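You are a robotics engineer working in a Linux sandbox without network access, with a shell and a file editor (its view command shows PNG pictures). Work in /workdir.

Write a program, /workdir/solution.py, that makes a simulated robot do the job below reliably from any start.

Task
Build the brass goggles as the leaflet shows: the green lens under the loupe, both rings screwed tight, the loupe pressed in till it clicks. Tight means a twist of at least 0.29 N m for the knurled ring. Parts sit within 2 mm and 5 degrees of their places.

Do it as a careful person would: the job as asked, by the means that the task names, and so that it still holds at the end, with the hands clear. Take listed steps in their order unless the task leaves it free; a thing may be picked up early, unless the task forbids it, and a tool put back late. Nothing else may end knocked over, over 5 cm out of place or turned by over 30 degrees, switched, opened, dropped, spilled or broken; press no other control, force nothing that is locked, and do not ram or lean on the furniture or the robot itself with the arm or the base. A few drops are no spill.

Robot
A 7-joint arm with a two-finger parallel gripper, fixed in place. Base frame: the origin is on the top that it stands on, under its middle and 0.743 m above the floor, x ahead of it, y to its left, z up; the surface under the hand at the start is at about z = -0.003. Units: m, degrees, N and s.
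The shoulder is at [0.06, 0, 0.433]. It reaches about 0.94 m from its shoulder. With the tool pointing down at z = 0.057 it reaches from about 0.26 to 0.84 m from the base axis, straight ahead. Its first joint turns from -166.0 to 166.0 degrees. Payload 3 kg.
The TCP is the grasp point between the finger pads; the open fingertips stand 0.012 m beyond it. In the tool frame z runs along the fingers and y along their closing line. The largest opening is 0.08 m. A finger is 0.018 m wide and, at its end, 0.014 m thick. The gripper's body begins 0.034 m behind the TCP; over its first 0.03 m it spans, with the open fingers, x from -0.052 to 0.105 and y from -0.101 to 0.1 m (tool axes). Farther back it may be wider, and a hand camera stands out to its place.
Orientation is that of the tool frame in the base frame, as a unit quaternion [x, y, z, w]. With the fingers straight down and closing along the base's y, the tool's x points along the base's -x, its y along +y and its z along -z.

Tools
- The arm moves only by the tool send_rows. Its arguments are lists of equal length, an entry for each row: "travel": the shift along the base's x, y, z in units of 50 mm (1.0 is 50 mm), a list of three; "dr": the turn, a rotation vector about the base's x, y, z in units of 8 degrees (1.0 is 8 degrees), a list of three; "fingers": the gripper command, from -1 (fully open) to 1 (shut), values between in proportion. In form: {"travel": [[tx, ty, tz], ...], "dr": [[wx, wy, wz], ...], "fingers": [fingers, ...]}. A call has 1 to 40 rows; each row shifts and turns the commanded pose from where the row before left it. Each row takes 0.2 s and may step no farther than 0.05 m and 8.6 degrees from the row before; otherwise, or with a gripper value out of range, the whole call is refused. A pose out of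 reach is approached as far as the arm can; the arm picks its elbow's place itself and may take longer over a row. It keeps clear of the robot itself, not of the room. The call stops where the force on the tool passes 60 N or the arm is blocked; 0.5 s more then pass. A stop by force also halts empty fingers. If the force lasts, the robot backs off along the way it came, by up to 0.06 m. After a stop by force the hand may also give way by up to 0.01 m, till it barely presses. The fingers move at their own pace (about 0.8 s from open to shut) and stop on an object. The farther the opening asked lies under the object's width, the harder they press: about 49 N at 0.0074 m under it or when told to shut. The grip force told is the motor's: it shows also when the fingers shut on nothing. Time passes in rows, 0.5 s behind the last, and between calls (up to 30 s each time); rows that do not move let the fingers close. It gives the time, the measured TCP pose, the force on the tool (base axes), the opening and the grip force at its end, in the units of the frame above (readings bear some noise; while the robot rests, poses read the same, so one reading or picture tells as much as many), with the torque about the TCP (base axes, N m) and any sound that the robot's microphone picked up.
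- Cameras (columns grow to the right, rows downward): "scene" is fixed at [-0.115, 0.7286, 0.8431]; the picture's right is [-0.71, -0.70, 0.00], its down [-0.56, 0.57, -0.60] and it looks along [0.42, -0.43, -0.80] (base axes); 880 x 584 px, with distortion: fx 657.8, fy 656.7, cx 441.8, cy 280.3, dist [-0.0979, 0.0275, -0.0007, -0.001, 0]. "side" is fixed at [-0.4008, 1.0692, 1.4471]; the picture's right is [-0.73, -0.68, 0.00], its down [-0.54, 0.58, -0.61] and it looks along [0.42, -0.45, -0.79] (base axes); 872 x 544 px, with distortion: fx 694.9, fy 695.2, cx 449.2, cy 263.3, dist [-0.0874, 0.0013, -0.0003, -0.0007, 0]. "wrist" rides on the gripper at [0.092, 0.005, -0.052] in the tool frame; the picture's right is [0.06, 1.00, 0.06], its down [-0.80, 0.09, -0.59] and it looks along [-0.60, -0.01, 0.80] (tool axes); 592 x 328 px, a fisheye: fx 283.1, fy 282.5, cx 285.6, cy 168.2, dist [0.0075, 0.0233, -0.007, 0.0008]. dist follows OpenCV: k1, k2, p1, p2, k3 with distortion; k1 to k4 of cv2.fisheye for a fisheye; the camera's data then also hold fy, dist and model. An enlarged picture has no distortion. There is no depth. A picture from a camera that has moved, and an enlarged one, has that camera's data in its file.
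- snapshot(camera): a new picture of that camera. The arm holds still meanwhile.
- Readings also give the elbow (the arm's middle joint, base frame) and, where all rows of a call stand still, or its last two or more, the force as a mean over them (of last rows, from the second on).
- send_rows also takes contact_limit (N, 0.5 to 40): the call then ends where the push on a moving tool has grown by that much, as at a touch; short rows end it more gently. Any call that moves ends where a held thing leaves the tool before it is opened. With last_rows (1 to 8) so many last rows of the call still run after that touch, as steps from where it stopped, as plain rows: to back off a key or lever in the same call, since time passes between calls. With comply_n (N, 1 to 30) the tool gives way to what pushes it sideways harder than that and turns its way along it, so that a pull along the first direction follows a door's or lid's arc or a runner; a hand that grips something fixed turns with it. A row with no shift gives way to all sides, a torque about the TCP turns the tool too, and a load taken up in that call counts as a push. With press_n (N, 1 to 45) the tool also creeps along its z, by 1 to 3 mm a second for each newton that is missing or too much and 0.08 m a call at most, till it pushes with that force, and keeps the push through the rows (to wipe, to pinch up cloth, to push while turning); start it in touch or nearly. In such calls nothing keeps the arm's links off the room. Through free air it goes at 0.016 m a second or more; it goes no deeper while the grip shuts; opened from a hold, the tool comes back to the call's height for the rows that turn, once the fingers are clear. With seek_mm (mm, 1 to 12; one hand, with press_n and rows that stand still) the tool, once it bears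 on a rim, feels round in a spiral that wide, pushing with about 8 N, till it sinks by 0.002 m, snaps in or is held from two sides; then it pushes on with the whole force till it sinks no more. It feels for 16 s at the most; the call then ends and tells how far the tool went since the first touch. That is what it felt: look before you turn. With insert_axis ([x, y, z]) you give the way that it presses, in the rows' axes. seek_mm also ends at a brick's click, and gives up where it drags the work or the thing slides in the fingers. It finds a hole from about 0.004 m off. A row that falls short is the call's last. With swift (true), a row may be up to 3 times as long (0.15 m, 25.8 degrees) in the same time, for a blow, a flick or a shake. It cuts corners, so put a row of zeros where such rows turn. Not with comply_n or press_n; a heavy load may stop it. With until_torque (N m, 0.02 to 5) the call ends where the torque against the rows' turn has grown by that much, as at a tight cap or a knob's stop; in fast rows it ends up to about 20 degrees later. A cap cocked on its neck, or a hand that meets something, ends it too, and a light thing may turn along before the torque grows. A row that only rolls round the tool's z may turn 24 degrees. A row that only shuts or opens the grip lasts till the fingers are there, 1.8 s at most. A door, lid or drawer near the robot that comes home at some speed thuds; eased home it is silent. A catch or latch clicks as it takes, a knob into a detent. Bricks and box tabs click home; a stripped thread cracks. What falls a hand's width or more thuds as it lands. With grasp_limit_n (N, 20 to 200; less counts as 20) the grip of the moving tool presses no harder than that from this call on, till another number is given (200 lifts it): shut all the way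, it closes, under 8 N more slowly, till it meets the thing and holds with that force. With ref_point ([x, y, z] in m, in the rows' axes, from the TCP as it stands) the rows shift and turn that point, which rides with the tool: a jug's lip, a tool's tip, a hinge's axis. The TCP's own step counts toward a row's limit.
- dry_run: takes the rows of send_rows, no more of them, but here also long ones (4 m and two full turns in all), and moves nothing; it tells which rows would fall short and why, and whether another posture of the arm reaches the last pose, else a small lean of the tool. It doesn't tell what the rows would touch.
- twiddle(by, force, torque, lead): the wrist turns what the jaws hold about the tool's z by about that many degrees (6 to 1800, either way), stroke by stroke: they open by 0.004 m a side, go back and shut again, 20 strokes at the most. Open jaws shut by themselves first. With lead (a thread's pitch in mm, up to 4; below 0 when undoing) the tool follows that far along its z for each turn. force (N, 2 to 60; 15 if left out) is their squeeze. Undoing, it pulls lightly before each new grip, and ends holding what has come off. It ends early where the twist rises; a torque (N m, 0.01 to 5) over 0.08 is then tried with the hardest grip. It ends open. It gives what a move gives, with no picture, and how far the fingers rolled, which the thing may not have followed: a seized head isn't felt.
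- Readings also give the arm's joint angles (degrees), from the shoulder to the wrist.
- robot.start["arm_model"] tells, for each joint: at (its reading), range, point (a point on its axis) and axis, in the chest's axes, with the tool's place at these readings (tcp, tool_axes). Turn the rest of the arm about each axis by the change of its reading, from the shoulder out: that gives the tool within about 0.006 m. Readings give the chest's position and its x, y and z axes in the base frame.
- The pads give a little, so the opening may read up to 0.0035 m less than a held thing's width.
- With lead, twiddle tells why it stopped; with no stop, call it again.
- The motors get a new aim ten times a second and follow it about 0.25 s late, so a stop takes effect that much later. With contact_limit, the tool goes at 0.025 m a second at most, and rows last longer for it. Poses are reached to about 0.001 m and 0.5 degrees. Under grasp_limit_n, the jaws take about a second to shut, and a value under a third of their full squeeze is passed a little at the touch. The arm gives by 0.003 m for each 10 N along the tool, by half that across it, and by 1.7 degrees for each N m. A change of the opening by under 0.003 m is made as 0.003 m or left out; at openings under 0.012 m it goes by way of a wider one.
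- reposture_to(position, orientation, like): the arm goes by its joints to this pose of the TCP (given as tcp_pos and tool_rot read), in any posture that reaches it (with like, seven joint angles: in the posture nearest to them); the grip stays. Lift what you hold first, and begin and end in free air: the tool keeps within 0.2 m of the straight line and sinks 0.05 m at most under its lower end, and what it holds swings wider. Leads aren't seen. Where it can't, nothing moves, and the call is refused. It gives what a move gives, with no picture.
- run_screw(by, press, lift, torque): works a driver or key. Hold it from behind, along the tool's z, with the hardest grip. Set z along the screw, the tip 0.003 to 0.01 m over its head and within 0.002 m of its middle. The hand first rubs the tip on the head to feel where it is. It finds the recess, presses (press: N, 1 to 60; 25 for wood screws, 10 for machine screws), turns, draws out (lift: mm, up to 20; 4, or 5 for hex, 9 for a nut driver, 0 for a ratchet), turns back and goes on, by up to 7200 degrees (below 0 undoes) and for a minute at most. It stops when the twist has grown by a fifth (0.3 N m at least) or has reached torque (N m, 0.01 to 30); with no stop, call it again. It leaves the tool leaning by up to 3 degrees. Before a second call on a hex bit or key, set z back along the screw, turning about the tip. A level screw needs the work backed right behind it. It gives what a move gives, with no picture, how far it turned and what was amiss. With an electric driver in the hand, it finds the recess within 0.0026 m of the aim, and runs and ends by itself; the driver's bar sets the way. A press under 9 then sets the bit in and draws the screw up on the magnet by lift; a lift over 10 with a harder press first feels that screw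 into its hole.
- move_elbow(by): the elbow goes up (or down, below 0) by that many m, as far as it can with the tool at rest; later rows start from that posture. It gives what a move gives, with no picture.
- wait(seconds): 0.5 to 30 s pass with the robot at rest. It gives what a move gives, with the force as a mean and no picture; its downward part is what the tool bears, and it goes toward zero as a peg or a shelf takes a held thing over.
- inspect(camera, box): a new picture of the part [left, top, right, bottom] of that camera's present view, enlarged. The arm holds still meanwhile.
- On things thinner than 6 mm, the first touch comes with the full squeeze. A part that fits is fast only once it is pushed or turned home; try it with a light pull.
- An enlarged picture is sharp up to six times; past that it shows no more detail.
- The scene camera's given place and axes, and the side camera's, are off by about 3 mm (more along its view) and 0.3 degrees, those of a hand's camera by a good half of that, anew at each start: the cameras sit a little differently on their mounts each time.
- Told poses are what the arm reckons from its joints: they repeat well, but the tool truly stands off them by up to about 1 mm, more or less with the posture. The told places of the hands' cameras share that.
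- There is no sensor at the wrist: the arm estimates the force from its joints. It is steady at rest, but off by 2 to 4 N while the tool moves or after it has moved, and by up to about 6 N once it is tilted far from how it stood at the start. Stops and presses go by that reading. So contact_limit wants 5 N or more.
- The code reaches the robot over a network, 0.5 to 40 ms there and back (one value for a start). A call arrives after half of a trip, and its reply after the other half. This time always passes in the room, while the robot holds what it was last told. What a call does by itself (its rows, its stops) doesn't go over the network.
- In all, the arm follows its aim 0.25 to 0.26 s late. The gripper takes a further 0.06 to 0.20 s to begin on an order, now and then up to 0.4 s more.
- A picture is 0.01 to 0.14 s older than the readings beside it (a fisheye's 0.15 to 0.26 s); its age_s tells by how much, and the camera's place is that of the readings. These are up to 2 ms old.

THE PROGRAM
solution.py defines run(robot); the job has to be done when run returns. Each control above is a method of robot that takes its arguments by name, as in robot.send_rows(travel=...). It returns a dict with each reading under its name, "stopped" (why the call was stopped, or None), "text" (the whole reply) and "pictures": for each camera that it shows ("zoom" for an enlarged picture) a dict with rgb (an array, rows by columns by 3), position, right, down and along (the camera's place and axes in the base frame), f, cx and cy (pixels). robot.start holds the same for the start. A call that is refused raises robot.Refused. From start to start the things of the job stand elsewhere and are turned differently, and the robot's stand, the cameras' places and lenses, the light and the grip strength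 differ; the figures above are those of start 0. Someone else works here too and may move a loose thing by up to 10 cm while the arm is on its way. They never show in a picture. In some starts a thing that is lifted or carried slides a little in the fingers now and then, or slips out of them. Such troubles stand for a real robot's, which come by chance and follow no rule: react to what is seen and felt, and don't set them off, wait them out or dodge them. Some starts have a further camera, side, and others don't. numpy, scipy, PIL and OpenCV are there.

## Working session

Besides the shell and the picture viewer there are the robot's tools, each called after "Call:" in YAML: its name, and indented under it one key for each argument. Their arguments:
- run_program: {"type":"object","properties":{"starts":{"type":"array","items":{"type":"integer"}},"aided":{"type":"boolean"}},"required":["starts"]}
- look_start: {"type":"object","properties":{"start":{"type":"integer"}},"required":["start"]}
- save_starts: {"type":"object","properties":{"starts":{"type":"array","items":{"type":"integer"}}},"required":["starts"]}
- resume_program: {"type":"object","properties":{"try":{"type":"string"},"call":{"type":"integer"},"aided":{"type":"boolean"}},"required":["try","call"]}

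Start 0 reads:
time_s: 0.0
tcp_pos: [0.5002, 0.2046, 0.2494]
tool_rot: [0.0, 1.0, 0.0, 0.0]
force: [0.0, 0.0, 0.0]
wrist_torque: [0.0, 0.0, 0.0]
gripper_width: 0.0799
finger_force: 0.1
joint angles: [24.2, 7.2, 0.7, 140.3, -0.2, 32.5, 25.0]
elbow: [0.1698, 0.0511, 0.7361]
chest position: [0.0001, 0.0, 0.4331]
chest axes: [[1.0, 0.0, 0.0], [0.0, 1.0, 0.0], [0.0, 0.0, 1.0]]
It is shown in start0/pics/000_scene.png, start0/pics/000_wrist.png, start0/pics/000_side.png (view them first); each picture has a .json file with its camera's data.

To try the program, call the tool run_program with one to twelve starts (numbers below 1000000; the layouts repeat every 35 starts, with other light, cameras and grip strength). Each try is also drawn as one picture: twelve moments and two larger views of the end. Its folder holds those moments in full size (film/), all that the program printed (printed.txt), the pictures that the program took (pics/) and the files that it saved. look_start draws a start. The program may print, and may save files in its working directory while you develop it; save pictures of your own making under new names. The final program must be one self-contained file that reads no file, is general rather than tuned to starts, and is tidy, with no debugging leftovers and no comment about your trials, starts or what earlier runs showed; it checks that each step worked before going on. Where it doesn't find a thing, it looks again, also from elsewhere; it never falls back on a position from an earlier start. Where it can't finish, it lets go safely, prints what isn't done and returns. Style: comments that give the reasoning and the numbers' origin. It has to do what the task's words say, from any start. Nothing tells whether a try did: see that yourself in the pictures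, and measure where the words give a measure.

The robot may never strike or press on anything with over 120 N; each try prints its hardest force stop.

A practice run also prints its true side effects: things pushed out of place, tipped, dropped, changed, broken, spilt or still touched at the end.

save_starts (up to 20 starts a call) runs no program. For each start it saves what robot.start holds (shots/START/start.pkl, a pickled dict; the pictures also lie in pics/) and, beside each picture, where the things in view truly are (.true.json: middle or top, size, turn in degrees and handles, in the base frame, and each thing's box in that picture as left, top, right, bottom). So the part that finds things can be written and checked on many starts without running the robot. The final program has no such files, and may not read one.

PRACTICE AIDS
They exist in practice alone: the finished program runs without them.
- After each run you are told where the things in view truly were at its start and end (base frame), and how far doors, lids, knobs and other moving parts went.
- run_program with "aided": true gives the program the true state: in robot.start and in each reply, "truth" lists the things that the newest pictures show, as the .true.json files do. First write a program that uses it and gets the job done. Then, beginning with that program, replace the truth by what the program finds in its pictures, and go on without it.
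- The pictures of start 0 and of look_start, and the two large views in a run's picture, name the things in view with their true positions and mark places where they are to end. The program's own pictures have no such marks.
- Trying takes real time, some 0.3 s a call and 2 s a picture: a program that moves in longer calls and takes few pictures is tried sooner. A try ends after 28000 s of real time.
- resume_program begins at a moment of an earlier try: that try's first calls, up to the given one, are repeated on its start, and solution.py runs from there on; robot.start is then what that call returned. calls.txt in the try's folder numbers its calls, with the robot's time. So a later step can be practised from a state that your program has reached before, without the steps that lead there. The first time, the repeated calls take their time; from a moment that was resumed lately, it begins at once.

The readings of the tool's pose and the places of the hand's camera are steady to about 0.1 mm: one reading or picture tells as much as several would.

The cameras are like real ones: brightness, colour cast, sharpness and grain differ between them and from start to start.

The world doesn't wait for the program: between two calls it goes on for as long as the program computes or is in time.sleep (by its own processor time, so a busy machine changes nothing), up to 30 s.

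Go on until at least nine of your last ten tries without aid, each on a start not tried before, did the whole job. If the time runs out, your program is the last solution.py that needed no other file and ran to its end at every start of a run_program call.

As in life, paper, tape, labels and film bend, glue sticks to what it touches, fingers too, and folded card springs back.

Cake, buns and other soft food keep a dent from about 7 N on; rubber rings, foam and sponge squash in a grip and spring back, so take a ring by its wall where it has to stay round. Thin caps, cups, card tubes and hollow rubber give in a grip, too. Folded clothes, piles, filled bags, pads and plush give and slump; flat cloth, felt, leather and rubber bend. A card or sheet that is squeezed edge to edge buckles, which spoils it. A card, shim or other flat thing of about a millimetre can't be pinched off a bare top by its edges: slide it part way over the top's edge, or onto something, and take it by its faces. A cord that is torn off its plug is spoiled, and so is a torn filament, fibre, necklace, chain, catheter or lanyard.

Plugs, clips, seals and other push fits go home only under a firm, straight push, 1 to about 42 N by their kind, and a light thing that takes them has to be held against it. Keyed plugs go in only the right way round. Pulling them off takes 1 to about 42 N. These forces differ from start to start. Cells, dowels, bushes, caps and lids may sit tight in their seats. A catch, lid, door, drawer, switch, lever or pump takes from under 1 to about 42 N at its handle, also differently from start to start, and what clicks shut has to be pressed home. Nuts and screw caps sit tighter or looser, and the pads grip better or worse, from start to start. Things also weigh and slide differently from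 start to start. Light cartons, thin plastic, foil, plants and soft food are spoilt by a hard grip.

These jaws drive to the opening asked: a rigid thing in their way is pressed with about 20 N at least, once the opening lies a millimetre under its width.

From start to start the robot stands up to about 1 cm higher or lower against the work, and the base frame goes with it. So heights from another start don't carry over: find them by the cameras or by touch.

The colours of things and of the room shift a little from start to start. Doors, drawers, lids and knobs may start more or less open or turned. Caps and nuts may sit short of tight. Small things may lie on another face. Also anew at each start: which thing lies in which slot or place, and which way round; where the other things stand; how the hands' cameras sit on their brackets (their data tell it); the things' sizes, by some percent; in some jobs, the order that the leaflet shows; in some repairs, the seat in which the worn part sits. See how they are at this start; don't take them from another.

```bash
cd /workdir; ls -laR . | head -50; for f in start0/pics/*.json; do echo $f; cat $f; echo; done; nproc; python3 -c "import cv2, scipy, numpy; print(cv2.__version__, scipy.__version__, numpy.__version__)"
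```

```text
.:
total 16
drwxr-xr-x  4 agent agent 4096 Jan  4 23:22 .
drwxr-xr-x 22 root  root  4096 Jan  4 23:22 ..
drwxr-xr-x  2 agent agent 4096 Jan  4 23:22 pics
drwxr-xr-x  3 agent agent 4096 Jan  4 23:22 start0

./pics:
total 8
drwxr-xr-x 2 agent agent 4096 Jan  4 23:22 .
drwxr-xr-x 4 agent agent 4096 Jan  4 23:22 ..

./start0:
total 12
drwxr-xr-x 3 agent agent 4096 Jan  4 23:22 .
drwxr-xr-x 4 agent agent 4096 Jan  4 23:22 ..
drwxr-xr-x 2 agent agent 4096 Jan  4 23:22 pics

./start0/pics:
total 1448
drwxr-xr-x 2 agent agent   4096 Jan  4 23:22 .
drwxr-xr-x 3 agent agent   4096 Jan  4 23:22 ..
-rw-r--r-- 1 agent agent    277 Jan  1  1970 000_scene.json
-rw-r--r-- 1 agent agent 643706 Jan  1  1970 000_scene.png
-rw-r--r-- 1 agent agent    279 Jan  1  1970 000_side.json
-rw-r--r-- 1 agent agent 561272 Jan  1  1970 000_side.png
-rw-r--r-- 1 agent agent    274 Jan  1  1970 000_wrist.json
-rw-r--r-- 1 agent agent 248526 Jan  1  1970 000_wrist.png
start0/pics/000_scene.json
{"position": [-0.115, 0.7286, 0.8431], "right": [-0.7114, -0.7028, 0.0], "down": [-0.5606, 0.5675, -0.6031], "along": [0.4238, -0.429, -0.7977], "f": 657.8, "cx": 441.8, "cy": 280.3, "fy": 656.7, "dist": [-0.0979, 0.0275, -0.0007, -0.001, 0], "model": "radial", "age_s": 0.027}
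start0/pics/000_side.json
{"position": [-0.4008, 1.0692, 1.4471], "right": [-0.7319, -0.6814, 0.0], "down": [-0.5392, 0.5792, -0.6114], "along": [0.4166, -0.4475, -0.7913], "f": 694.9, "cx": 449.2, "cy": 263.3, "fy": 695.2, "dist": [-0.0874, 0.0013, -0.0003, -0.0007, 0], "model": "radial", "age_s": 0.02}
start0/pics/000_wrist.json
{"position": [0.4068, 0.2095, 0.302], "right": [-0.0624, 0.9961, -0.0623], "down": [0.8004, 0.0872, 0.5931], "along": [0.5962, -0.0129, -0.8027], "f": 283.1, "cx": 285.6, "cy": 168.2, "fy": 282.5, "dist": [0.0075, 0.0233, -0.007, 0.0008], "model": "fisheye", "age_s": 0.181}
2
4.12.0 1.16.1 2.3.5
```

View /workdir/start0/pics/000_scene.png

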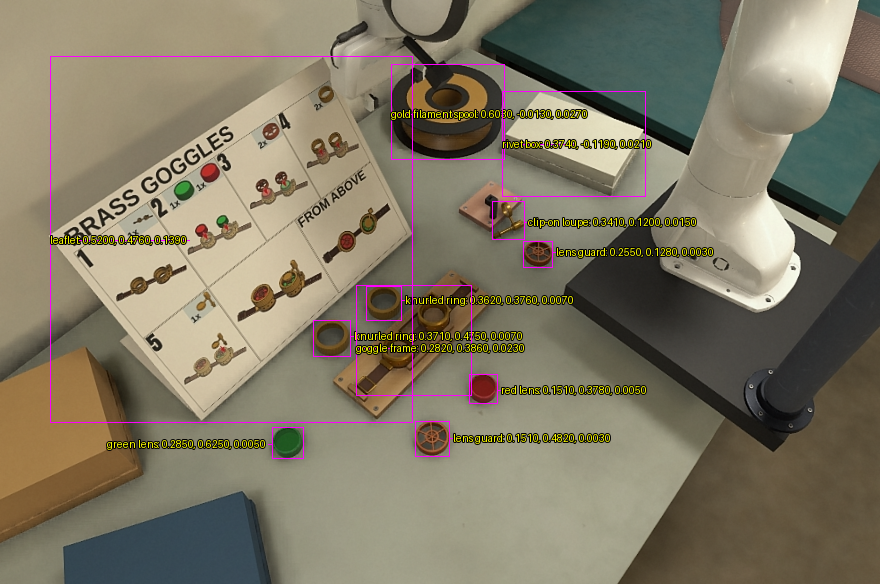

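View /workdir/start0/pics/000_wrist.png

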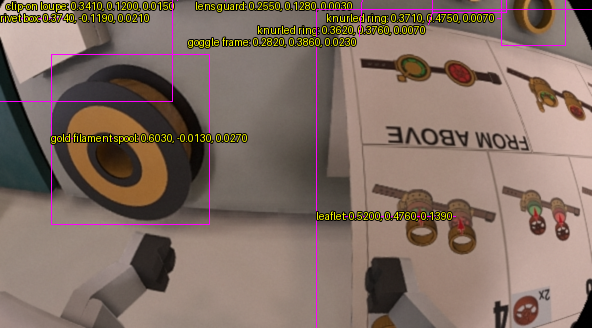

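View /workdir/start0/pics/000_side.png

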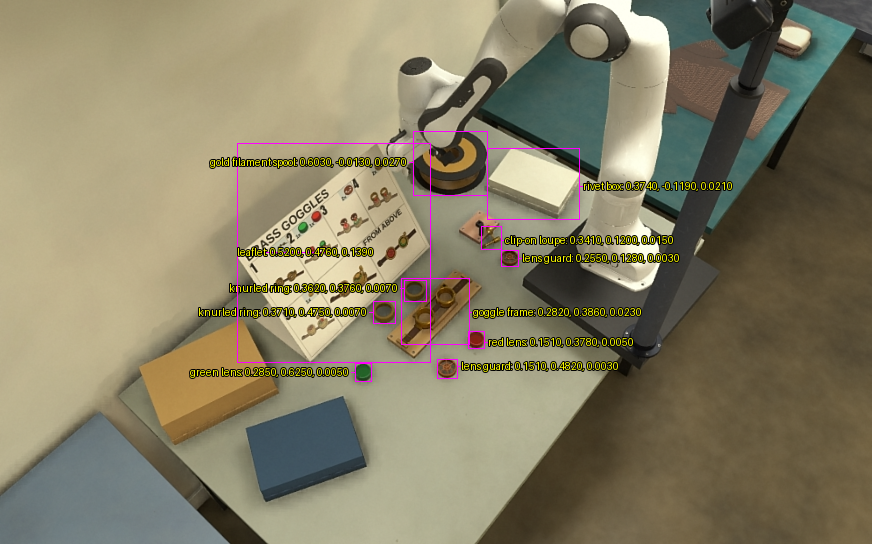

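Call:
save_starts:
  starts: [0,1,2,3,4,5,6,7,8,9,10,11,12,13,14,15,16,17,18,19]

```text
shots/0: start.pkl, pics/000_scene.true.json, pics/000_wrist.true.json, pics/000_side.true.json
shots/1: start.pkl, 
shots/2: start.pkl, pics/000_scene.true.json, pics/000_wrist.true.json, pics/000_side.true.json
shots/3: start.pkl, pics/000_scene.true.json, pics/000_wrist.true.json, pics/000_side.true.json
shots/4: start.pkl, pics/000_scene.true.json, pics/000_wrist.true.json, pics/000_side.true.json
shots/5: start.pkl, pics/000_scene.true.json, pics/000_wrist.true.json, pics/000_side.true.json
shots/6: start.pkl, pics/000_scene.true.json, pics/000_wrist.true.json, pics/000_side.true.json
shots/7: start.pkl, pics/000_scene.true.json, pics/000_wrist.true.json, pics/000_side.true.json
shots/8: start.pkl, pics/000_scene.true.json, pics/000_wrist.true.json, pics/000_side.true.json
shots/9: start.pkl, pics/000_scene.true.json, pics/000_wrist.true.json, pics/000_side.true.json
shots/10: start.pkl, pics/000_scene.true.json, pics/000_wrist.true.json, pics/000_side.true.json
shots/11: start.pkl, pics/000_scene.true.json, pics/000_wrist.true.json, pics/000_side.true.json
shots/12: start.pkl, pics/000_scene.true.json, pics/000_wrist.true.json, pics/000_side.true.json
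shots/13: start.pkl, pics/000_scene.true.json, pics/000_wrist.true.json, pics/000_side.true.json
shots/14: start.pkl, pics/000_scene.true.json, pics/000_wrist.true.json, pics/000_side.true.json
shots/15: start.pkl, pics/000_scene.true.json, pics/000_wrist.true.json, pics/000_side.true.json
shots/16: start.pkl, pics/000_scene.true.json, pics/000_wrist.true.json, pics/000_side.true.json
shots/17: start.pkl, pics/000_scene.true.json, pics/000_wrist.true.json, pics/000_side.true.json
shots/18: start.pkl, pics/000_scene.true.json, pics/000_wrist.true.json, pics/000_side.true.json
shots/19: start.pkl, pics/000_scene.true.json, pics/000_wrist.true.json, pics/000_side.true.json
```

```bash
cd /workdir; ls -R shots | head -40; cat shots/0/pics/*scene.true.json
```

```text
shots:
0
1
10
11
12
13
14
15
16
17
18
19
2
3
4
5
6
7
8
9

shots/0:
pics
start.pkl

shots/0/pics:
000_scene.json
000_scene.png
000_scene.true.json
000_side.json
000_side.png
000_side.true.json
000_wrist.json
000_wrist.png
000_wrist.true.json

shots/1:
pics
start.pkl
{"time_s": 0.0, "things": [{"name": "red lens", "centre": [0.151, 0.378, 0.005], "size": [0.039, 0.039, 0.017], "yaw": -117.0, "tilt": 0, "foot_top_z": [-0.003, 0.014], "box": [469, 374, 497, 403]}, {"name": "lens guard", "centre": [0.151, 0.482, 0.003], "size": [0.046, 0.046, 0.011], "yaw": -40.0, "tilt": 0, "foot_top_z": [-0.003, 0.008], "box": [415, 421, 449, 456]}, {"name": "green lens", "centre": [0.285, 0.625, 0.005], "size": [0.039, 0.039, 0.017], "yaw": -166.0, "tilt": 0, "foot_top_z": [-0.003, 0.014], "box": [272, 427, 303, 458]}, {"name": "lens guard", "centre": [0.255, 0.128, 0.003], "size": [0.046, 0.046, 0.011], "yaw": 128.0, "tilt": 0, "foot_top_z": [-0.003, 0.008], "box": [523, 241, 552, 267]}, {"name": "knurled ring", "centre": [0.371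, 0.475, 0.007], "size": [0.054, 0.054, 0.02], "yaw": 155.0, "tilt": 0, "foot_top_z": [-0.003, 0.017], "box": [313, 320, 350, 356]}, {"name": "knurled ring", "centre": [0.362, 0.376, 0.007], "size": [0.054, 0.054, 0.02], "yaw": 155.0, "tilt": 0, "foot_top_z": [-0.003, 0.017], "box": [366, 286, 401, 320]}, {"name": "clip-on loupe", "centre": [0.341, 0.12, 0.015], "size": [0.043, 0.043, 0.06], "yaw": 164.0, "tilt": 87, "foot_top_z": [-0.011, 0.041], "box": [492, 201, 524, 239]}, {"name": "leaflet", "centre": [0.52, 0.476, 0.139], "size": [0.45, 0.206, 0.284], "yaw": -85.0, "tilt": 0, "foot_top_z": [-0.003, 0.281], "box": [50, 56, 412, 422]}, {"name": "gold filament spool", "centre": [0.603, -0.013, 0.027], "size": [0.215, 0.215, 0.06], "yaw": -89.0, "tilt": 0, "foot_top_z": [-0.003, 0.057], "box": [391, 64, 504, 159]}, {"name": "goggle frame", "centre": [0.282, 0.386, 0.023], "size": [0.24, 0.055, 0.027], "yaw": -86.0, "tilt": 0, "foot_top_z": [0.009, 0.036], "box": [356, 285, 471, 395]}, {"name": "rivet box", "centre": [0.374, -0.119, 0.021], "size": [0.221, 0.152, 0.048], "yaw": 14.0, "tilt": 180, "foot_top_z": [-0.003, 0.045], "box": [502, 91, 645, 196]}]}
```

Call:
save_starts:
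  starts: [20,21,22,23,24,25,26,27,28,29,30,31,32,33,34,35,36,37,38,39]

```text
shots/20: start.pkl, pics/000_scene.true.json, pics/000_wrist.true.json, pics/000_side.true.json
shots/21: start.pkl, pics/000_scene.true.json, pics/000_wrist.true.json, pics/000_side.true.json
shots/22: start.pkl, pics/000_scene.true.json, pics/000_wrist.true.json, pics/000_side.true.json
shots/23: start.pkl, pics/000_scene.true.json, pics/000_wrist.true.json, pics/000_side.true.json
shots/24: start.pkl, pics/000_scene.true.json, pics/000_wrist.true.json, pics/000_side.true.json
shots/25: start.pkl, pics/000_scene.true.json, pics/000_wrist.true.json, pics/000_side.true.json
shots/26: start.pkl, pics/000_scene.true.json, pics/000_wrist.true.json, pics/000_side.true.json
shots/27: start.pkl, pics/000_scene.true.json, pics/000_wrist.true.json, pics/000_side.true.json
shots/28: start.pkl, pics/000_scene.true.json, pics/000_wrist.true.json, pics/000_side.true.json
shots/29: start.pkl, pics/000_scene.true.json, pics/000_wrist.true.json, pics/000_side.true.json
shots/30: start.pkl, pics/000_scene.true.json, pics/000_wrist.true.json, pics/000_side.true.json
shots/31: start.pkl, pics/000_scene.true.json, pics/000_wrist.true.json, pics/000_side.true.json
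shots/32: start.pkl, pics/000_scene.true.json, pics/000_wrist.true.json, pics/000_side.true.json
shots/33: start.pkl, pics/000_scene.true.json, pics/000_wrist.true.json, pics/000_side.true.json
shots/34: start.pkl, pics/000_scene.true.json, pics/000_wrist.true.json, pics/000_side.true.json
shots/35: start.pkl, pics/000_scene.true.json, pics/000_wrist.true.json, pics/000_side.true.json
shots/36: start.pkl, 
shots/37: start.pkl, pics/000_scene.true.json, pics/000_wrist.true.json, pics/000_side.true.json
shots/38: start.pkl, pics/000_scene.true.json, pics/000_wrist.true.json, pics/000_side.true.json
shots/39: start.pkl, pics/000_scene.true.json, pics/000_wrist.true.json, pics/000_side.true.json
```

```bash
cd /workdir; ls shots/1/pics; python3 -c "
import pickle
for s in (0,1):
    d=pickle.load(open(f'shots/{s}/start.pkl','rb'))
    for k,v in d.items():
        if k=='pictures':
            for c,p in v.items(): print(c,{a:(b if a!='rgb' else b.shape) for a,b in p.items()})
        else: print(k,':',v)
"
```

```text
000_scene.json
000_scene.png
000_side.json
000_side.png
000_wrist.json
000_wrist.png
stopped : None
text : time_s: 0.0
tcp_pos: [0.5002, 0.2046, 0.2494]
tool_rot: [0.0, 1.0, 0.0, 0.0]
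force: [0.0, 0.0, 0.0]
wrist_torque: [0.0, 0.0, 0.0]
gripper_width: 0.0799
finger_force: 0.1
joint angles: [24.2, 7.2, 0.7, 140.3, -0.2, 32.5, 25.0]
elbow: [0.1698, 0.0511, 0.7361]
chest position: [0.0001, 0.0, 0.4331]
chest axes: [[1.0, 0.0, 0.0], [0.0, 1.0, 0.0], [0.0, 0.0, 1.0]]
time_s : 0.0
tcp_pos : [0.5002, 0.2046, 0.2494]
tool_rot : [0.0, 1.0, 0.0, 0.0]
force : [0.0, 0.0, 0.0]
wrist_torque : [0.0, 0.0, 0.0]
gripper_width : 0.0799
finger_force : 0.1
joint angles : [24.2, 7.2, 0.7, 140.3, -0.2, 32.5, 25.0]
elbow : [0.1698, 0.0511, 0.7361]
chest position : [0.0001, 0.0, 0.4331]
chest axes : [[1.0, 0.0, 0.0], [0.0, 1.0, 0.0], [0.0, 0.0, 1.0]]
scene {'position': array([-0.115 ,  0.7286,  0.8431]), 'right': array([-0.7114, -0.7028,  0.    ]), 'down': array([-0.5606,  0.5675, -0.6031]), 'along': array([ 0.4238, -0.429 , -0.7977]), 'f': 657.8, 'cx': 441.8, 'cy': 280.3, 'fy': 656.7, 'dist': array([-0.0979,  0.0275, -0.0007, -0.001 ,  0.    ]), 'model': 'radial', 'age_s': 0.027, 'rgb': (584, 880, 3)}
wrist {'position': array([0.4068, 0.2095, 0.302 ]), 'right': array([-0.0624,  0.9961, -0.0623]), 'down': array([0.8004, 0.0872, 0.5931]), 'along': array([ 0.5962, -0.0129, -0.8027]), 'f': 283.1, 'cx': 285.6, 'cy': 168.2, 'fy': 282.5, 'dist': array([ 0.0075,  0.0233, -0.007 ,  0.0008]), 'model': 'fisheye', 'age_s': 0.181, 'rgb': (328, 592, 3)}
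side {'position': array([-0.4008,  1.0692,  1.4471]), 'right': array([-0.7319, -0.6814,  0.    ]), 'down': array([-0.5392,  0.5792, -0.6114]), 'along': array([ 0.4166, -0.4475, -0.7913]), 'f': 694.9, 'cx': 449.2, 'cy': 263.3, 'fy': 695.2, 'dist': array([-0.0874,  0.0013, -0.0003, -0.0007,  0.    ]), 'model': 'radial', 'age_s': 0.02, 'rgb': (544, 872, 3)}
arm_model : {'at': [24.24, 7.23, 0.67, 140.29, -0.15, 32.48, 25.02], 'range': [[-164.0, 164.0], [-99.0, 99.0], [-164.0, 164.0], [6.0, 174.0], [-164.0, 164.0], [-33.0, 179.0], [-209.0, 119.0]], 'point': [[0.06, 0.0, 0.0], [0.06, 0.0, 0.0], [0.0963, 0.0163, 0.3135], [0.1705, 0.0508, 0.3031], [0.4205, 0.1674, 0.0235], [0.4205, 0.1674, 0.0235], [0.5002, 0.2046, -0.0835]], 'axis': [[0.0, 0.0, 1.0], [-0.4106, 0.9118, 0.0], [0.1148, 0.0517, 0.992], [-0.4212, 0.907, 0.0015], [0.4866, 0.2273, -0.8436], [-0.4232, 0.906, 0.0001], [0.0, 0.0001, -1.0]], 'slides': [False, False, False, False, False, False, False], 'tcp': [0.5002, 0.2046, -0.1835], 'tool_axes': [[-1.0, -0.0003, 0.0], [-0.0003, 1.0, 0.0001], [0.0, 0.0001, -1.0]]}
stopped : None
text : time_s: 0.0
tcp_pos: [0.4548, 0.1704, 0.3246]
tool_rot: [0.001, 1.0, 0.0, 0.0]
force: [0.0, 0.0, 0.0]
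wrist_torque: [0.0, 0.0, 0.0]
gripper_width: 0.0799
finger_force: 0.1
joint angles: [21.0, -10.9, 2.4, 148.3, 0.6, 42.5, 23.0]
elbow: [0.079, 0.0109, 0.759]
chest position: [0.0, 0.0, 0.4329]
chest axes: [[1.0, 0.0003, 0.0], [-0.0003, 1.0, 0.0], [0.0, 0.0, 1.0]]
time_s : 0.0
tcp_pos : [0.4548, 0.1704, 0.3246]
tool_rot : [0.001, 1.0, 0.0, 0.0]
force : [0.0, 0.0, 0.0]
wrist_torque : [0.0, 0.0, 0.0]
gripper_width : 0.0799
finger_force : 0.1
joint angles : [21.0, -10.9, 2.4, 148.3, 0.6, 42.5, 23.0]
elbow : [0.079, 0.0109, 0.759]
chest position : [0.0, 0.0, 0.4329]
chest axes : [[1.0, 0.0003, 0.0], [-0.0003, 1.0, 0.0], [0.0, 0.0, 1.0]]
scene {'position': array([-0.2076,  0.9256,  0.781 ]), 'right': array([-0.7531, -0.6579,  0.    ]), 'down': array([-0.4662,  0.5337, -0.7055]), 'along': array([ 0.4641, -0.5313, -0.7087]), 'f': 581.9, 'cx': 426.9, 'cy': 291.8, 'fy': 581.7, 'dist': array([-0.1132,  0.0379, -0.0017,  0.0019,  0.    ]), 'model': 'radial', 'age_s': 0.025, 'rgb': (584, 880, 3)}
wrist {'position': array([0.3622, 0.1664, 0.3756]), 'right': array([0.0176, 0.9994, 0.0306]), 'down': array([ 0.8029, -0.0324,  0.5953]), 'along': array([ 0.5959,  0.0141, -0.8029]), 'f': 283.3, 'cx': 291.4, 'cy': 158.5, 'fy': 282.7, 'dist': array([ 0.0153,  0.0119, -0.0059, -0.0001]), 'model': 'fisheye', 'age_s': 0.256, 'rgb': (328, 592, 3)}
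side {'position': array([-0.5481,  1.3409,  1.3054]), 'right': array([-0.7586, -0.6515,  0.    ]), 'down': array([-0.449 ,  0.5228, -0.7247]), 'along': array([ 0.4721, -0.5497, -0.6891]), 'f': 694.9, 'cx': 444.4, 'cy': 279.9, 'fy': 696.7, 'dist': array([-0.1091,  0.025 , -0.0002, -0.    ,  0.    ]), 'model': 'radial', 'age_s': 0.032, 'rgb': (544, 872, 3)}
arm_model : {'at': [21.02, -10.87, 2.36, 148.33, 0.63, 42.49, 22.98], 'range': [[-164.0, 164.0], [-99.0, 99.0], [-164.0, 164.0], [6.0, 174.0], [-164.0, 164.0], [-33.0, 179.0], [-209.0, 119.0]], 'point': [[0.06, 0.0, 0.0], [0.06, 0.0, 0.0], [0.0044, -0.0214, 0.3104], [0.0787, 0.0108, 0.3259], [0.3736, 0.1361, 0.0987], [0.3736, 0.1361, 0.0987], [0.4547, 0.1703, -0.0083]], 'axis': [[0.0, 0.0, 1.0], [-0.3588, 0.9334, 0.0], [-0.176, -0.0676, 0.9821], [-0.3961, 0.9182, -0.0078], [0.6229, 0.2625, -0.737], [-0.3887, 0.9214, -0.0004], [0.0008, -0.0001, -1.0]], 'slides': [False, False, False, False, False, False, False], 'tcp': [0.4548, 0.1703, -0.1083], 'tool_axes': [[-1.0, 0.0018, -0.0008], [0.0018, 1.0, -0.0001], [0.0008, -0.0001, -1.0]]}
```

```bash
cd /workdir; mkdir -p dev my; cat > dev/mont.py <<'E'
import sys, cv2, numpy as np
def mont(ims, cols, out, w=None, labels=None):
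    if w: ims=[cv2.resize(i,(w,int(i.shape[0]*w/i.shape[1])),interpolation=cv2.INTER_AREA if w<i.shape[1] else cv2.INTER_CUBIC) for i in ims]
    H=max(i.shape[0] for i in ims); W=max(i.shape[1] for i in ims)
    rows=(len(ims)+cols-1)//cols
    M=np.zeros((rows*H,cols*W,3),np.uint8)
    for k,i in enumerate(ims):
        i=i.copy()
        if i.ndim==2: i=cv2.cvtColor(i,cv2.COLOR_GRAY2BGR)
        if labels: cv2.putText(i,str(labels[k]),(4,16),0,0.5,(0,255,255),1,cv2.LINE_AA)
        M[k//cols*H:k//cols*H+i.shape[0],k%cols*W:k%cols*W+i.shape[1]]=i
    cv2.imwrite(out,M)
if __name__=='__main__':
    out,cols,w=sys.argv[1],int(sys.argv[2]),int(sys.argv[3])
    fs=sys.argv[4:]
    mont([cv2.imread(f) for f in fs],cols,out,w,[f.replace('shots/','').replace('pics/','').replace('.png','')[-30:] for f in fs])
E
python3 dev/mont.py my/m0.png 3 660 $(for i in 0 1 2 3 4 5 6 7 8; do echo shots/$i/pics/000_scene.png; done)
python3 - <<'E'
import json,pickle,os
for s in range(40):
    d=pickle.load(open(f'/workdir/shots/{s}/start.pkl','rb'))
    f=f'/workdir/shots/{s}/pics/000_scene.true.json'
    if not os.path.exists(f): print(s,'none'); continue
    T=json.load(open(f))['things']
    g=lambda n:[t for t in T if t['name']==n]
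    fr=g('goggle frame'); lf=g('leaflet'); lo=g('clip-on loupe')
    print(s,d['tcp_pos'],'F',[(t['centre'],t['yaw']) for t in fr],'L',[(t['centre'][:2],t['yaw']) for t in lf],'lo',[(t['centre'],t['yaw'],t['tilt']) for t in lo],len(T))
E
```

```text
0 [0.5002, 0.2046, 0.2494] F [([0.282, 0.386, 0.023], -86.0)] L [([0.52, 0.476], -85.0)] lo [([0.341, 0.12, 0.015], 164.0, 87)] 11
1 none
2 [-0.0206, -0.4028, 0.2672] F [([0.089, -0.581, 0.018], 132.0)] L [] lo [([0.131, -0.463, 0.004], 59.0, 90)] 9
3 [0.4452, 0.1373, 0.3488] F [] L [([0.562, 0.433], -92.0)] lo [([0.381, 0.526, 0.005], -161.0, 101)] 10
4 [0.5223, 0.054, 0.2931] F [([0.396, 0.274, 0.021], -7.0)] L [] lo [([0.711, 0.158, 0.007], -140.0, 90)] 8
5 [0.1263, 0.416, 0.2482] F [([0.266, 0.374, 0.019], -83.0)] L [] lo [([0.362, 0.548, 0.004], -158.0, 90)] 8
6 [0.47, 0.1201, 0.3575] F [([0.294, 0.335, 0.026], -90.0)] L [([0.529, 0.429], -92.0)] lo [([0.491, 0.068, 0.01], -126.0, 90)] 11
7 [-0.028, 0.3989, 0.2811] F [([0.284, 0.524, 0.018], -87.0)] L [] lo [([0.379, 0.2, 0.013], -7.0, 76)] 8
8 [0.1703, 0.5198, 0.2782] F [([0.323, 0.422, 0.02], -91.0)] L [] lo [([0.33, 0.154, 0.006], -19.0, 90)] 8
9 [0.2353, 0.5049, 0.3533] F [([0.237, 0.488, 0.02], -89.0)] L [([0.532, 0.481], -84.0)] lo [([0.122, 0.339, 0.006], -5.0, 90)] 9
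10 [0.5106, 0.0951, 0.3113] F [([0.53, 0.111, 0.017], -137.0)] L [([0.775, -0.066], -139.0)] lo [([0.371, -0.088, 0.003], 58.0, 90)] 9
11 [0.1414, 0.5094, 0.3334] F [([0.283, 0.498, 0.019], -88.0)] L [] lo [([0.184, 0.442, 0.003], -141.0, 90)] 8
12 [0.4593, -0.156, 0.2803] F [([0.377, 0.114, 0.023], -129.0)] L [([0.62, -0.056], -132.0)] lo [([0.31, -0.06, 0.009], -173.0, 90)] 10
13 [0.1311, 0.4101, 0.2953] F [([0.357, 0.397, 0.021], -94.0)] L [] lo [([0.229, 0.308, 0.008], -128.0, 90)] 8
14 [-0.0183, -0.4855, 0.3317] F [([0.173, -0.466, 0.018], 142.0)] L [([-0.033, -0.687], 143.0)] lo [([0.084, -0.521, 0.004], 24.0, 90)] 9
15 [0.1031, 0.3888, 0.2614] F [([0.317, 0.521, 0.019], -92.0)] L [] lo [([0.47, 0.473, 0.004], -63.0, 90)] 8
16 [0.0646, -0.384, 0.3277] F [] L [] lo [([0.186, -0.42, 0.011], -114.0, 90)] 8
17 [0.3688, -0.3145, 0.3164] F [] L [([0.67, -0.114], -137.0)] lo [([0.266, -0.092, 0.006], -50.0, 90)] 10
18 [0.3094, 0.3975, 0.3408] F [([0.275, 0.278, 0.021], -88.0)] L [([0.575, 0.233], -90.0)] lo [([0.278, 0.093, 0.006], 71.0, 90)] 9
19 [0.6248, 0.2467, 0.2731] F [] L [([0.573, 0.54], -87.0)] lo [([0.397, 0.208, 0.009], 84.0, 89)] 9
20 [0.1596, 0.3991, 0.3429] F [([0.337, 0.48, 0.023], -91.0)] L [] lo [([0.467, 0.215, 0.007], 96.0, 69)] 8
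21 [0.3668, 0.2627, 0.3545] F [([0.361, 0.472, 0.019], -97.0)] L [([0.642, 0.476], -93.0)] lo [([0.23, 0.513, 0.005], 47.0, 90)] 9
22 [0.131, 0.5084, 0.2893] F [([0.259, 0.38, 0.017], -85.0)] L [] lo [([0.217, 0.144, 0.003], 177.0, 90)] 9
23 [0.4711, 0.1516, 0.2685] F [([0.494, 0.199, 0.025], -131.0)] L [([0.719, 0.005], -130.0)] lo [([0.34, 0.206, 0.009], -55.0, 90)] 9
24 [0.4486, 0.3231, 0.3318] F [([0.579, 0.192, 0.024], -133.0)] L [] lo [([0.356, -0.054, 0.01], -74.0, 90)] 8
25 [0.4698, 0.1215, 0.2605] F [([0.542, 0.12, 0.021], -132.0)] L [([0.818, -0.027], -134.0)] lo [([0.301, 0.043, 0.006], -101.0, 73)] 9
26 [0.1274, 0.4755, 0.2709] F [([0.28, 0.367, 0.016], -87.0)] L [] lo [([0.29, 0.081, 0.002], -121.0, 90)] 8
27 [0.0755, 0.4145, 0.318] F [([0.213, 0.454, 0.017], -85.0)] L [] lo [([0.358, 0.229, 0.007], -165.0, 85)] 8
28 [-0.0062, 0.527, 0.3198] F [([0.299, 0.423, 0.024], -92.0)] L [] lo [([0.347, 0.028, 0.01], -72.0, 90)] 8
29 [0.0831, 0.4885, 0.3015] F [([0.359, 0.498, 0.019], -95.0)] L [] lo [([0.248, 0.212, 0.005], 158.0, 90)] 8
30 [0.2263, 0.3761, 0.2895] F [([0.279, 0.426, 0.017], -93.0)] L [([0.548, 0.411], -96.0)] lo [([0.314, 0.268, 0.004], -153.0, 90)] 9
31 [0.4504, 0.1811, 0.3257] F [([0.437, 0.089, 0.022], -133.0)] L [([0.584, -0.163], -130.0)] lo [([0.237, -0.212, 0.006], -26.0, 69)] 9
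32 [-0.0289, -0.4185, 0.2866] F [([0.2, -0.547, 0.026], 139.0)] L [([-0.026, -0.742], 136.0)] lo [([0.123, -0.334, 0.01], -25.0, 90)] 11
33 [-0.0341, 0.5432, 0.2774] F [] L [] lo [([0.282, 0.294, 0.003], 26.0, 90)] 7
34 [0.4745, 0.1592, 0.3253] F [([0.343, 0.381, 0.017], -95.0)] L [([0.638, 0.321], -94.0)] lo [([0.333, 0.008, 0.002], 35.0, 90)] 11
35 [0.3128, 0.3481, 0.2964] F [([0.282, 0.386, 0.023], -86.0)] L [([0.52, 0.476], -85.0)] lo [([0.332, 0.117, 0.008], 144.0, 90)] 9
36 none
37 [0.0776, -0.5427, 0.2656] F [([0.088, -0.581, 0.018], 132.0)] L [([-0.076, -0.84], 138.0)] lo [([0.136, -0.455, 0.004], 63.0, 90)] 9
38 [0.294, 0.4126, 0.338] F [([0.285, 0.488, 0.015], -93.0)] L [([0.562, 0.433], -92.0)] lo [([0.39, 0.527, 0.002], -164.0, 90)] 9
39 [0.4055, 0.2662, 0.259] F [([0.396, 0.274, 0.021], -7.0)] L [([0.387, 0.578], -4.0)] lo [([0.707, 0.149, 0.007], -161.0, 90)] 9
```

View /workdir/my/m0.png

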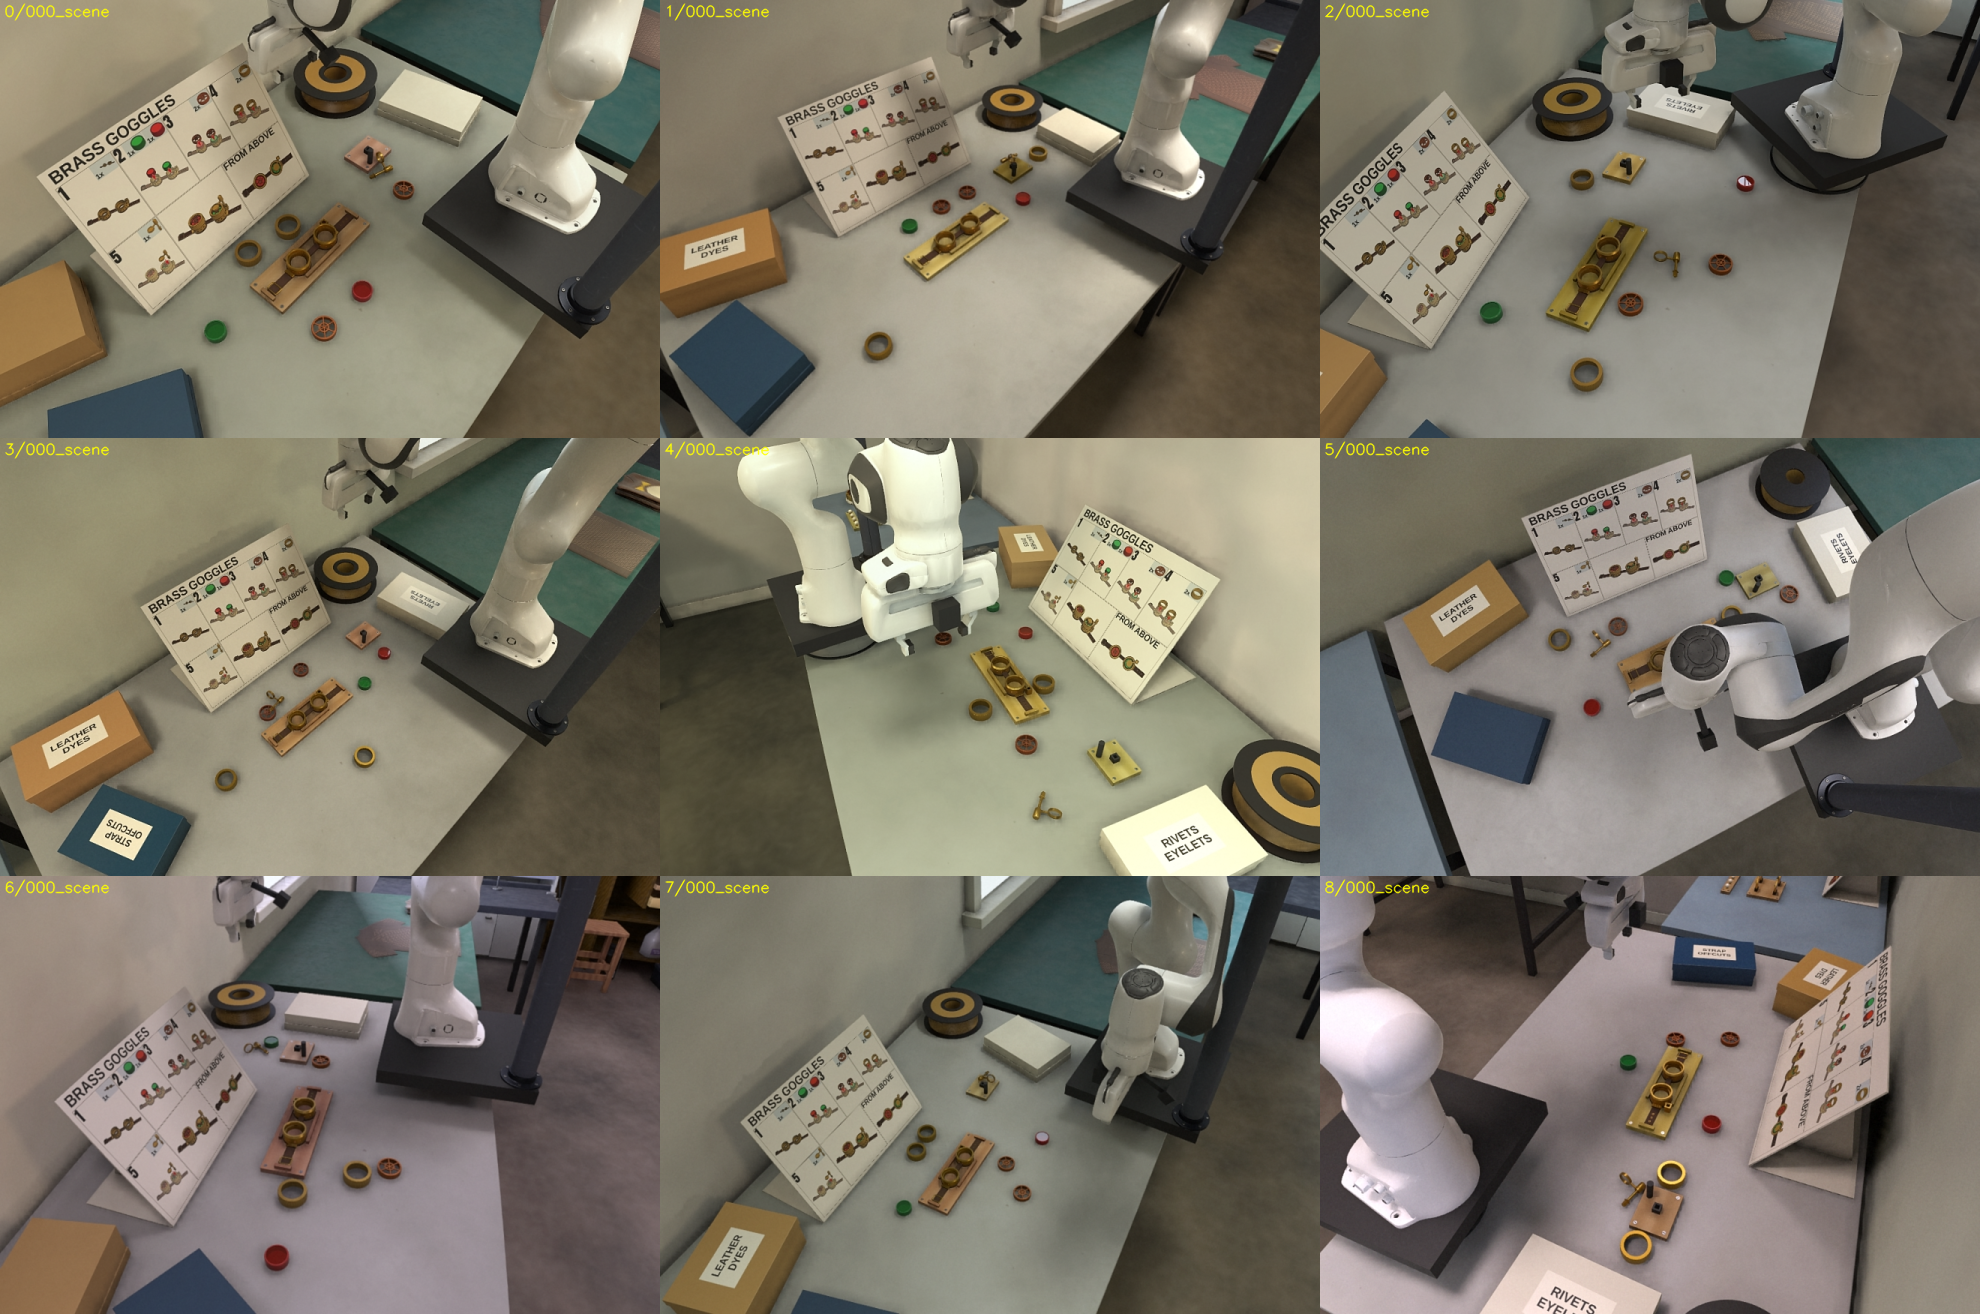

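```bash
cd /workdir; cat > solution.py <<'E'
import numpy as np
def run(robot):
    print(robot.start.get('truth'))
    print([a for a in dir(robot) if not a.startswith('_')])
    for box in ([50,56,412,422],[100,230,220,320],[170,190,290,280],[230,140,350,230],[150,300,270,390],[220,240,340,330],[300,180,420,270],[330,265,500,420],[450,170,560,270],[305,280,405,360],[410,370,510,460]):
        r=robot.inspect(camera='scene',box=box)
        print({k:(v if k!='rgb' else v.shape) for k,v in r['pictures']['zoom'].items()})
    print(r['text'])
    print(r.keys())
E
```

```text
(no output)
```

Call:
run_program:
  starts: [0]
  aided: true

```text
start 0: the program ran to its end; ended at 0 s after 11 calls; force stops 0; side effects: none; picture: runs/003_start0/film.png
truly, at the start (base frame, m): red lens middle [0.151, 0.378, 0.005], turned -117.0 degrees; lens guard middle [0.151, 0.482, 0.003], turned -40.0 degrees; green lens middle [0.285, 0.625, 0.005], turned -166.0 degrees; lens guard middle [0.255, 0.128, 0.003], turned 128.0 degrees; knurled ring middle [0.371, 0.475, 0.007], turned 155.0 degrees; knurled ring middle [0.362, 0.376, 0.007], turned 155.0 degrees; clip-on loupe middle [0.341, 0.12, 0.015], turned 164.0 degrees; leaflet middle [0.52, 0.476, 0.139], turned -85.0 degrees; gold filament spool middle [0.603, -0.013, 0.027], turned -89.0 degrees; goggle frame middle [0.282, 0.386, 0.023], turned -86.0 degrees; rivet box middle [0.374, -0.119, 0.021], turned 14.0 degrees
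truly, at the end (base frame, m): red lens middle [0.151, 0.378, 0.005], turned -117.0 degrees; lens guard middle [0.151, 0.482, 0.003], turned -40.0 degrees; green lens middle [0.285, 0.625, 0.005], turned -166.0 degrees; lens guard middle [0.255, 0.128, 0.003], turned 128.0 degrees; knurled ring middle [0.371, 0.475, 0.007], turned 155.0 degrees; knurled ring middle [0.362, 0.376, 0.007], turned 155.0 degrees; clip-on loupe middle [0.341, 0.12, 0.015], turned 164.0 degrees; leaflet middle [0.52, 0.476, 0.139], turned -85.0 degrees; gold filament spool middle [0.603, -0.013, 0.027], turned -89.0 degrees; goggle frame middle [0.282, 0.386, 0.023], turned -86.0 degrees; rivet box middle [0.374, -0.119, 0.021], turned 14.0 degrees
0, 880, 3)}
{'position': array([-0.115 ,  0.7286,  0.8431]), 'right': array([-0.7114, -0.7028,  0.    ]), 'down': array([-0.5606,  0.5675, -0.6031]), 'along': array([ 0.4238, -0.429 , -0.7977]), 'f': 4159.6, 'cx': 1795.9, 'cy': 581.3, 'age_s': 0.024, 'rgb': (580, 880, 3)}
{'position': array([-0.115 ,  0.7286,  0.8431]), 'right': array([-0.7114, -0.7028,  0.    ]), 'down': array([-0.5606,  0.5675, -0.6031]), 'along': array([ 0.4238, -0.429 , -0.7977]), 'f': 4151.5, 'cx': 1407.2, 'cy': 898.7, 'age_s': 0.03, 'rgb': (580, 880, 3)}
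{'position': array([-0.115 ,  0.7286,  0.8431]), 'right': array([-0.7114, -0.7028,  0.    ]), 'down': array([-0.5606,  0.5675, -0.6031]), 'along': array([ 0.4238, -0.429 , -0.7977]), 'f': 4127.2, 'cx': 1916.6, 'cy': -124.8, 'age_s': 0.027, 'rgb': (580, 880, 3)}
{'position': array([-0.115 ,  0.7286,  0.8431]), 'right': array([-0.7114, -0.7028,  0.    ]), 'down': array([-0.5606,  0.5675, -0.6031]), 'along': array([ 0.4238, -0.429 , -0.7977]), 'f': 4188.4, 'cx': 1478.4, 'cy': 259.4, 'age_s': 0.043, 'rgb': (580, 880, 3)}
{'position': array([-0.115 ,  0.7286,  0.8431]), 'right': array([-0.7114, -0.7028,  0.    ]), 'down': array([-0.5606,  0.5675, -0.6031]), 'along': array([ 0.4238, -0.429 , -0.7977]), 'f': 4209.2, 'cx': 965.8, 'cy': 646.4, 'age_s': 0.017, 'rgb': (580, 880, 3)}
{'position': array([-0.115 ,  0.7286,  0.8431]), 'right': array([-0.7114, -0.7028,  0.    ]), 'down': array([-0.5606,  0.5675, -0.6031]), 'along': array([ 0.4238, -0.429 , -0.7977]), 'f': 2441.2, 'cx': 540.1, 'cy': 57.0, 'age_s': 0.023, 'rgb': (580, 880, 3)}
{'position': array([-0.115 ,  0.7286,  0.8431]), 'right': array([-0.7114, -0.7028,  0.    ]), 'down': array([-0.5606,  0.5675, -0.6031]), 'along': array([ 0.4238, -0.429 , -0.7977]), 'f': 3788.2, 'cx': 73.9, 'cy': 639.8, 'age_s': 0.03, 'rgb': (580, 880, 3)}
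{'position': array([-0.115 ,  0.7286,  0.8431]), 'right': array([-0.7114, -0.7028,  0.    ]), 'down': array([-0.5606,  0.5675, -0.6031]), 'along': array([ 0.4238, -0.429 , -0.7977]), 'f': 4735.3, 'cx': 1067.1, 'cy': 1.8, 'age_s': 0.027, 'rgb': (580, 880, 3)}
{'position': array([-0.115 ,  0.7286,  0.8431]), 'right': array([-0.7114, -0.7028,  0.    ]), 'down': array([-0.5606,  0.5675, -0.6031]), 'along': array([ 0.4238, -0.429 , -0.7977]), 'f': 4167.8, 'cx': 323.0, 'cy': -570.7, 'age_s': 0.043, 'rgb': (580, 880, 3)}
6.34 times; it has an f, cx and cy of its own
dict_keys(['stopped', 'text', '6.34 times; it has an f, cx and cy of its own', 'truth', 'pictures'])
```

```bash
cd /workdir; ls -R runs/003_start0; cut -c1-600 runs/003_start0/printed.txt | head -4; python3 dev/mont.py my/m1.png 3 660 runs/003_start0/pics/*zoom*.png
```

```text
runs/003_start0:
calls.txt
film
film.png
pics
printed.txt
solution.py

runs/003_start0/film:
00_0s.png
01_0s.png
02_0s.png
03_0s.png
04_0s.png
05_0s.png
06_0s.png
07_0s.png
08_0s.png
09_0s.png
10_0s.png
11_0s.png

runs/003_start0/pics:
000_scene.json
000_scene.png
000_side.json
000_side.png
000_wrist.json
000_wrist.png
001_zoom.json
001_zoom.png
002_zoom.json
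002_zoom.png
003_zoom.json
003_zoom.png
004_zoom.json
004_zoom.png
005_zoom.json
005_zoom.png
006_zoom.json
006_zoom.png
007_zoom.json
007_zoom.png
008_zoom.json
008_zoom.png
009_zoom.json
009_zoom.png
010_zoom.json
010_zoom.png
011_zoom.json
011_zoom.png
[{'name': 'red lens', 'centre': [0.151, 0.378, 0.005], 'size': [0.039, 0.039, 0.017], 'yaw': -117.0, 'tilt': 0, 'foot_top_z': [-0.003, 0.014]}, {'name': 'lens guard', 'centre': [0.151, 0.482, 0.003], 'size': [0.046, 0.046, 0.011], 'yaw': -40.0, 'tilt': 0, 'foot_top_z': [-0.003, 0.008]}, {'name': 'green lens', 'centre': [0.285, 0.625, 0.005], 'size': [0.039, 0.039, 0.017], 'yaw': -166.0, 'tilt': 0, 'foot_top_z': [-0.003, 0.014]}, {'name': 'lens guard', 'centre': [0.255, 0.128, 0.003], 'size': [0.046, 0.046, 0.011], 'yaw': 128.0, 'tilt': 0, 'foot_top_z': [-0.003, 0.008]}, {'name': 'knurled ring'
['Refused', 'start']
{'position': array([-0.115 ,  0.7286,  0.8431]), 'right': array([-0.7114, -0.7028,  0.    ]), 'down': array([-0.5606,  0.5675, -0.6031]), 'along': array([ 0.4238, -0.429 , -0.7977]), 'f': 1000.4, 'cx': 755.2, 'cy': 356.0, 'age_s': 0.044, 'rgb': (580, 880, 3)}
{'position': array([-0.115 ,  0.7286,  0.8431]), 'right': array([-0.7114, -0.7028,  0.    ]), 'down': array([-0.5606,  0.5675, -0.6031]), 'along': array([ 0.4238, -0.429 , -0.7977]), 'f': 4127.2, 'cx': 2241.7, 'cy': 323.4, 'age_s': 0.017, 'rgb': (580, 880, 3)}
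```

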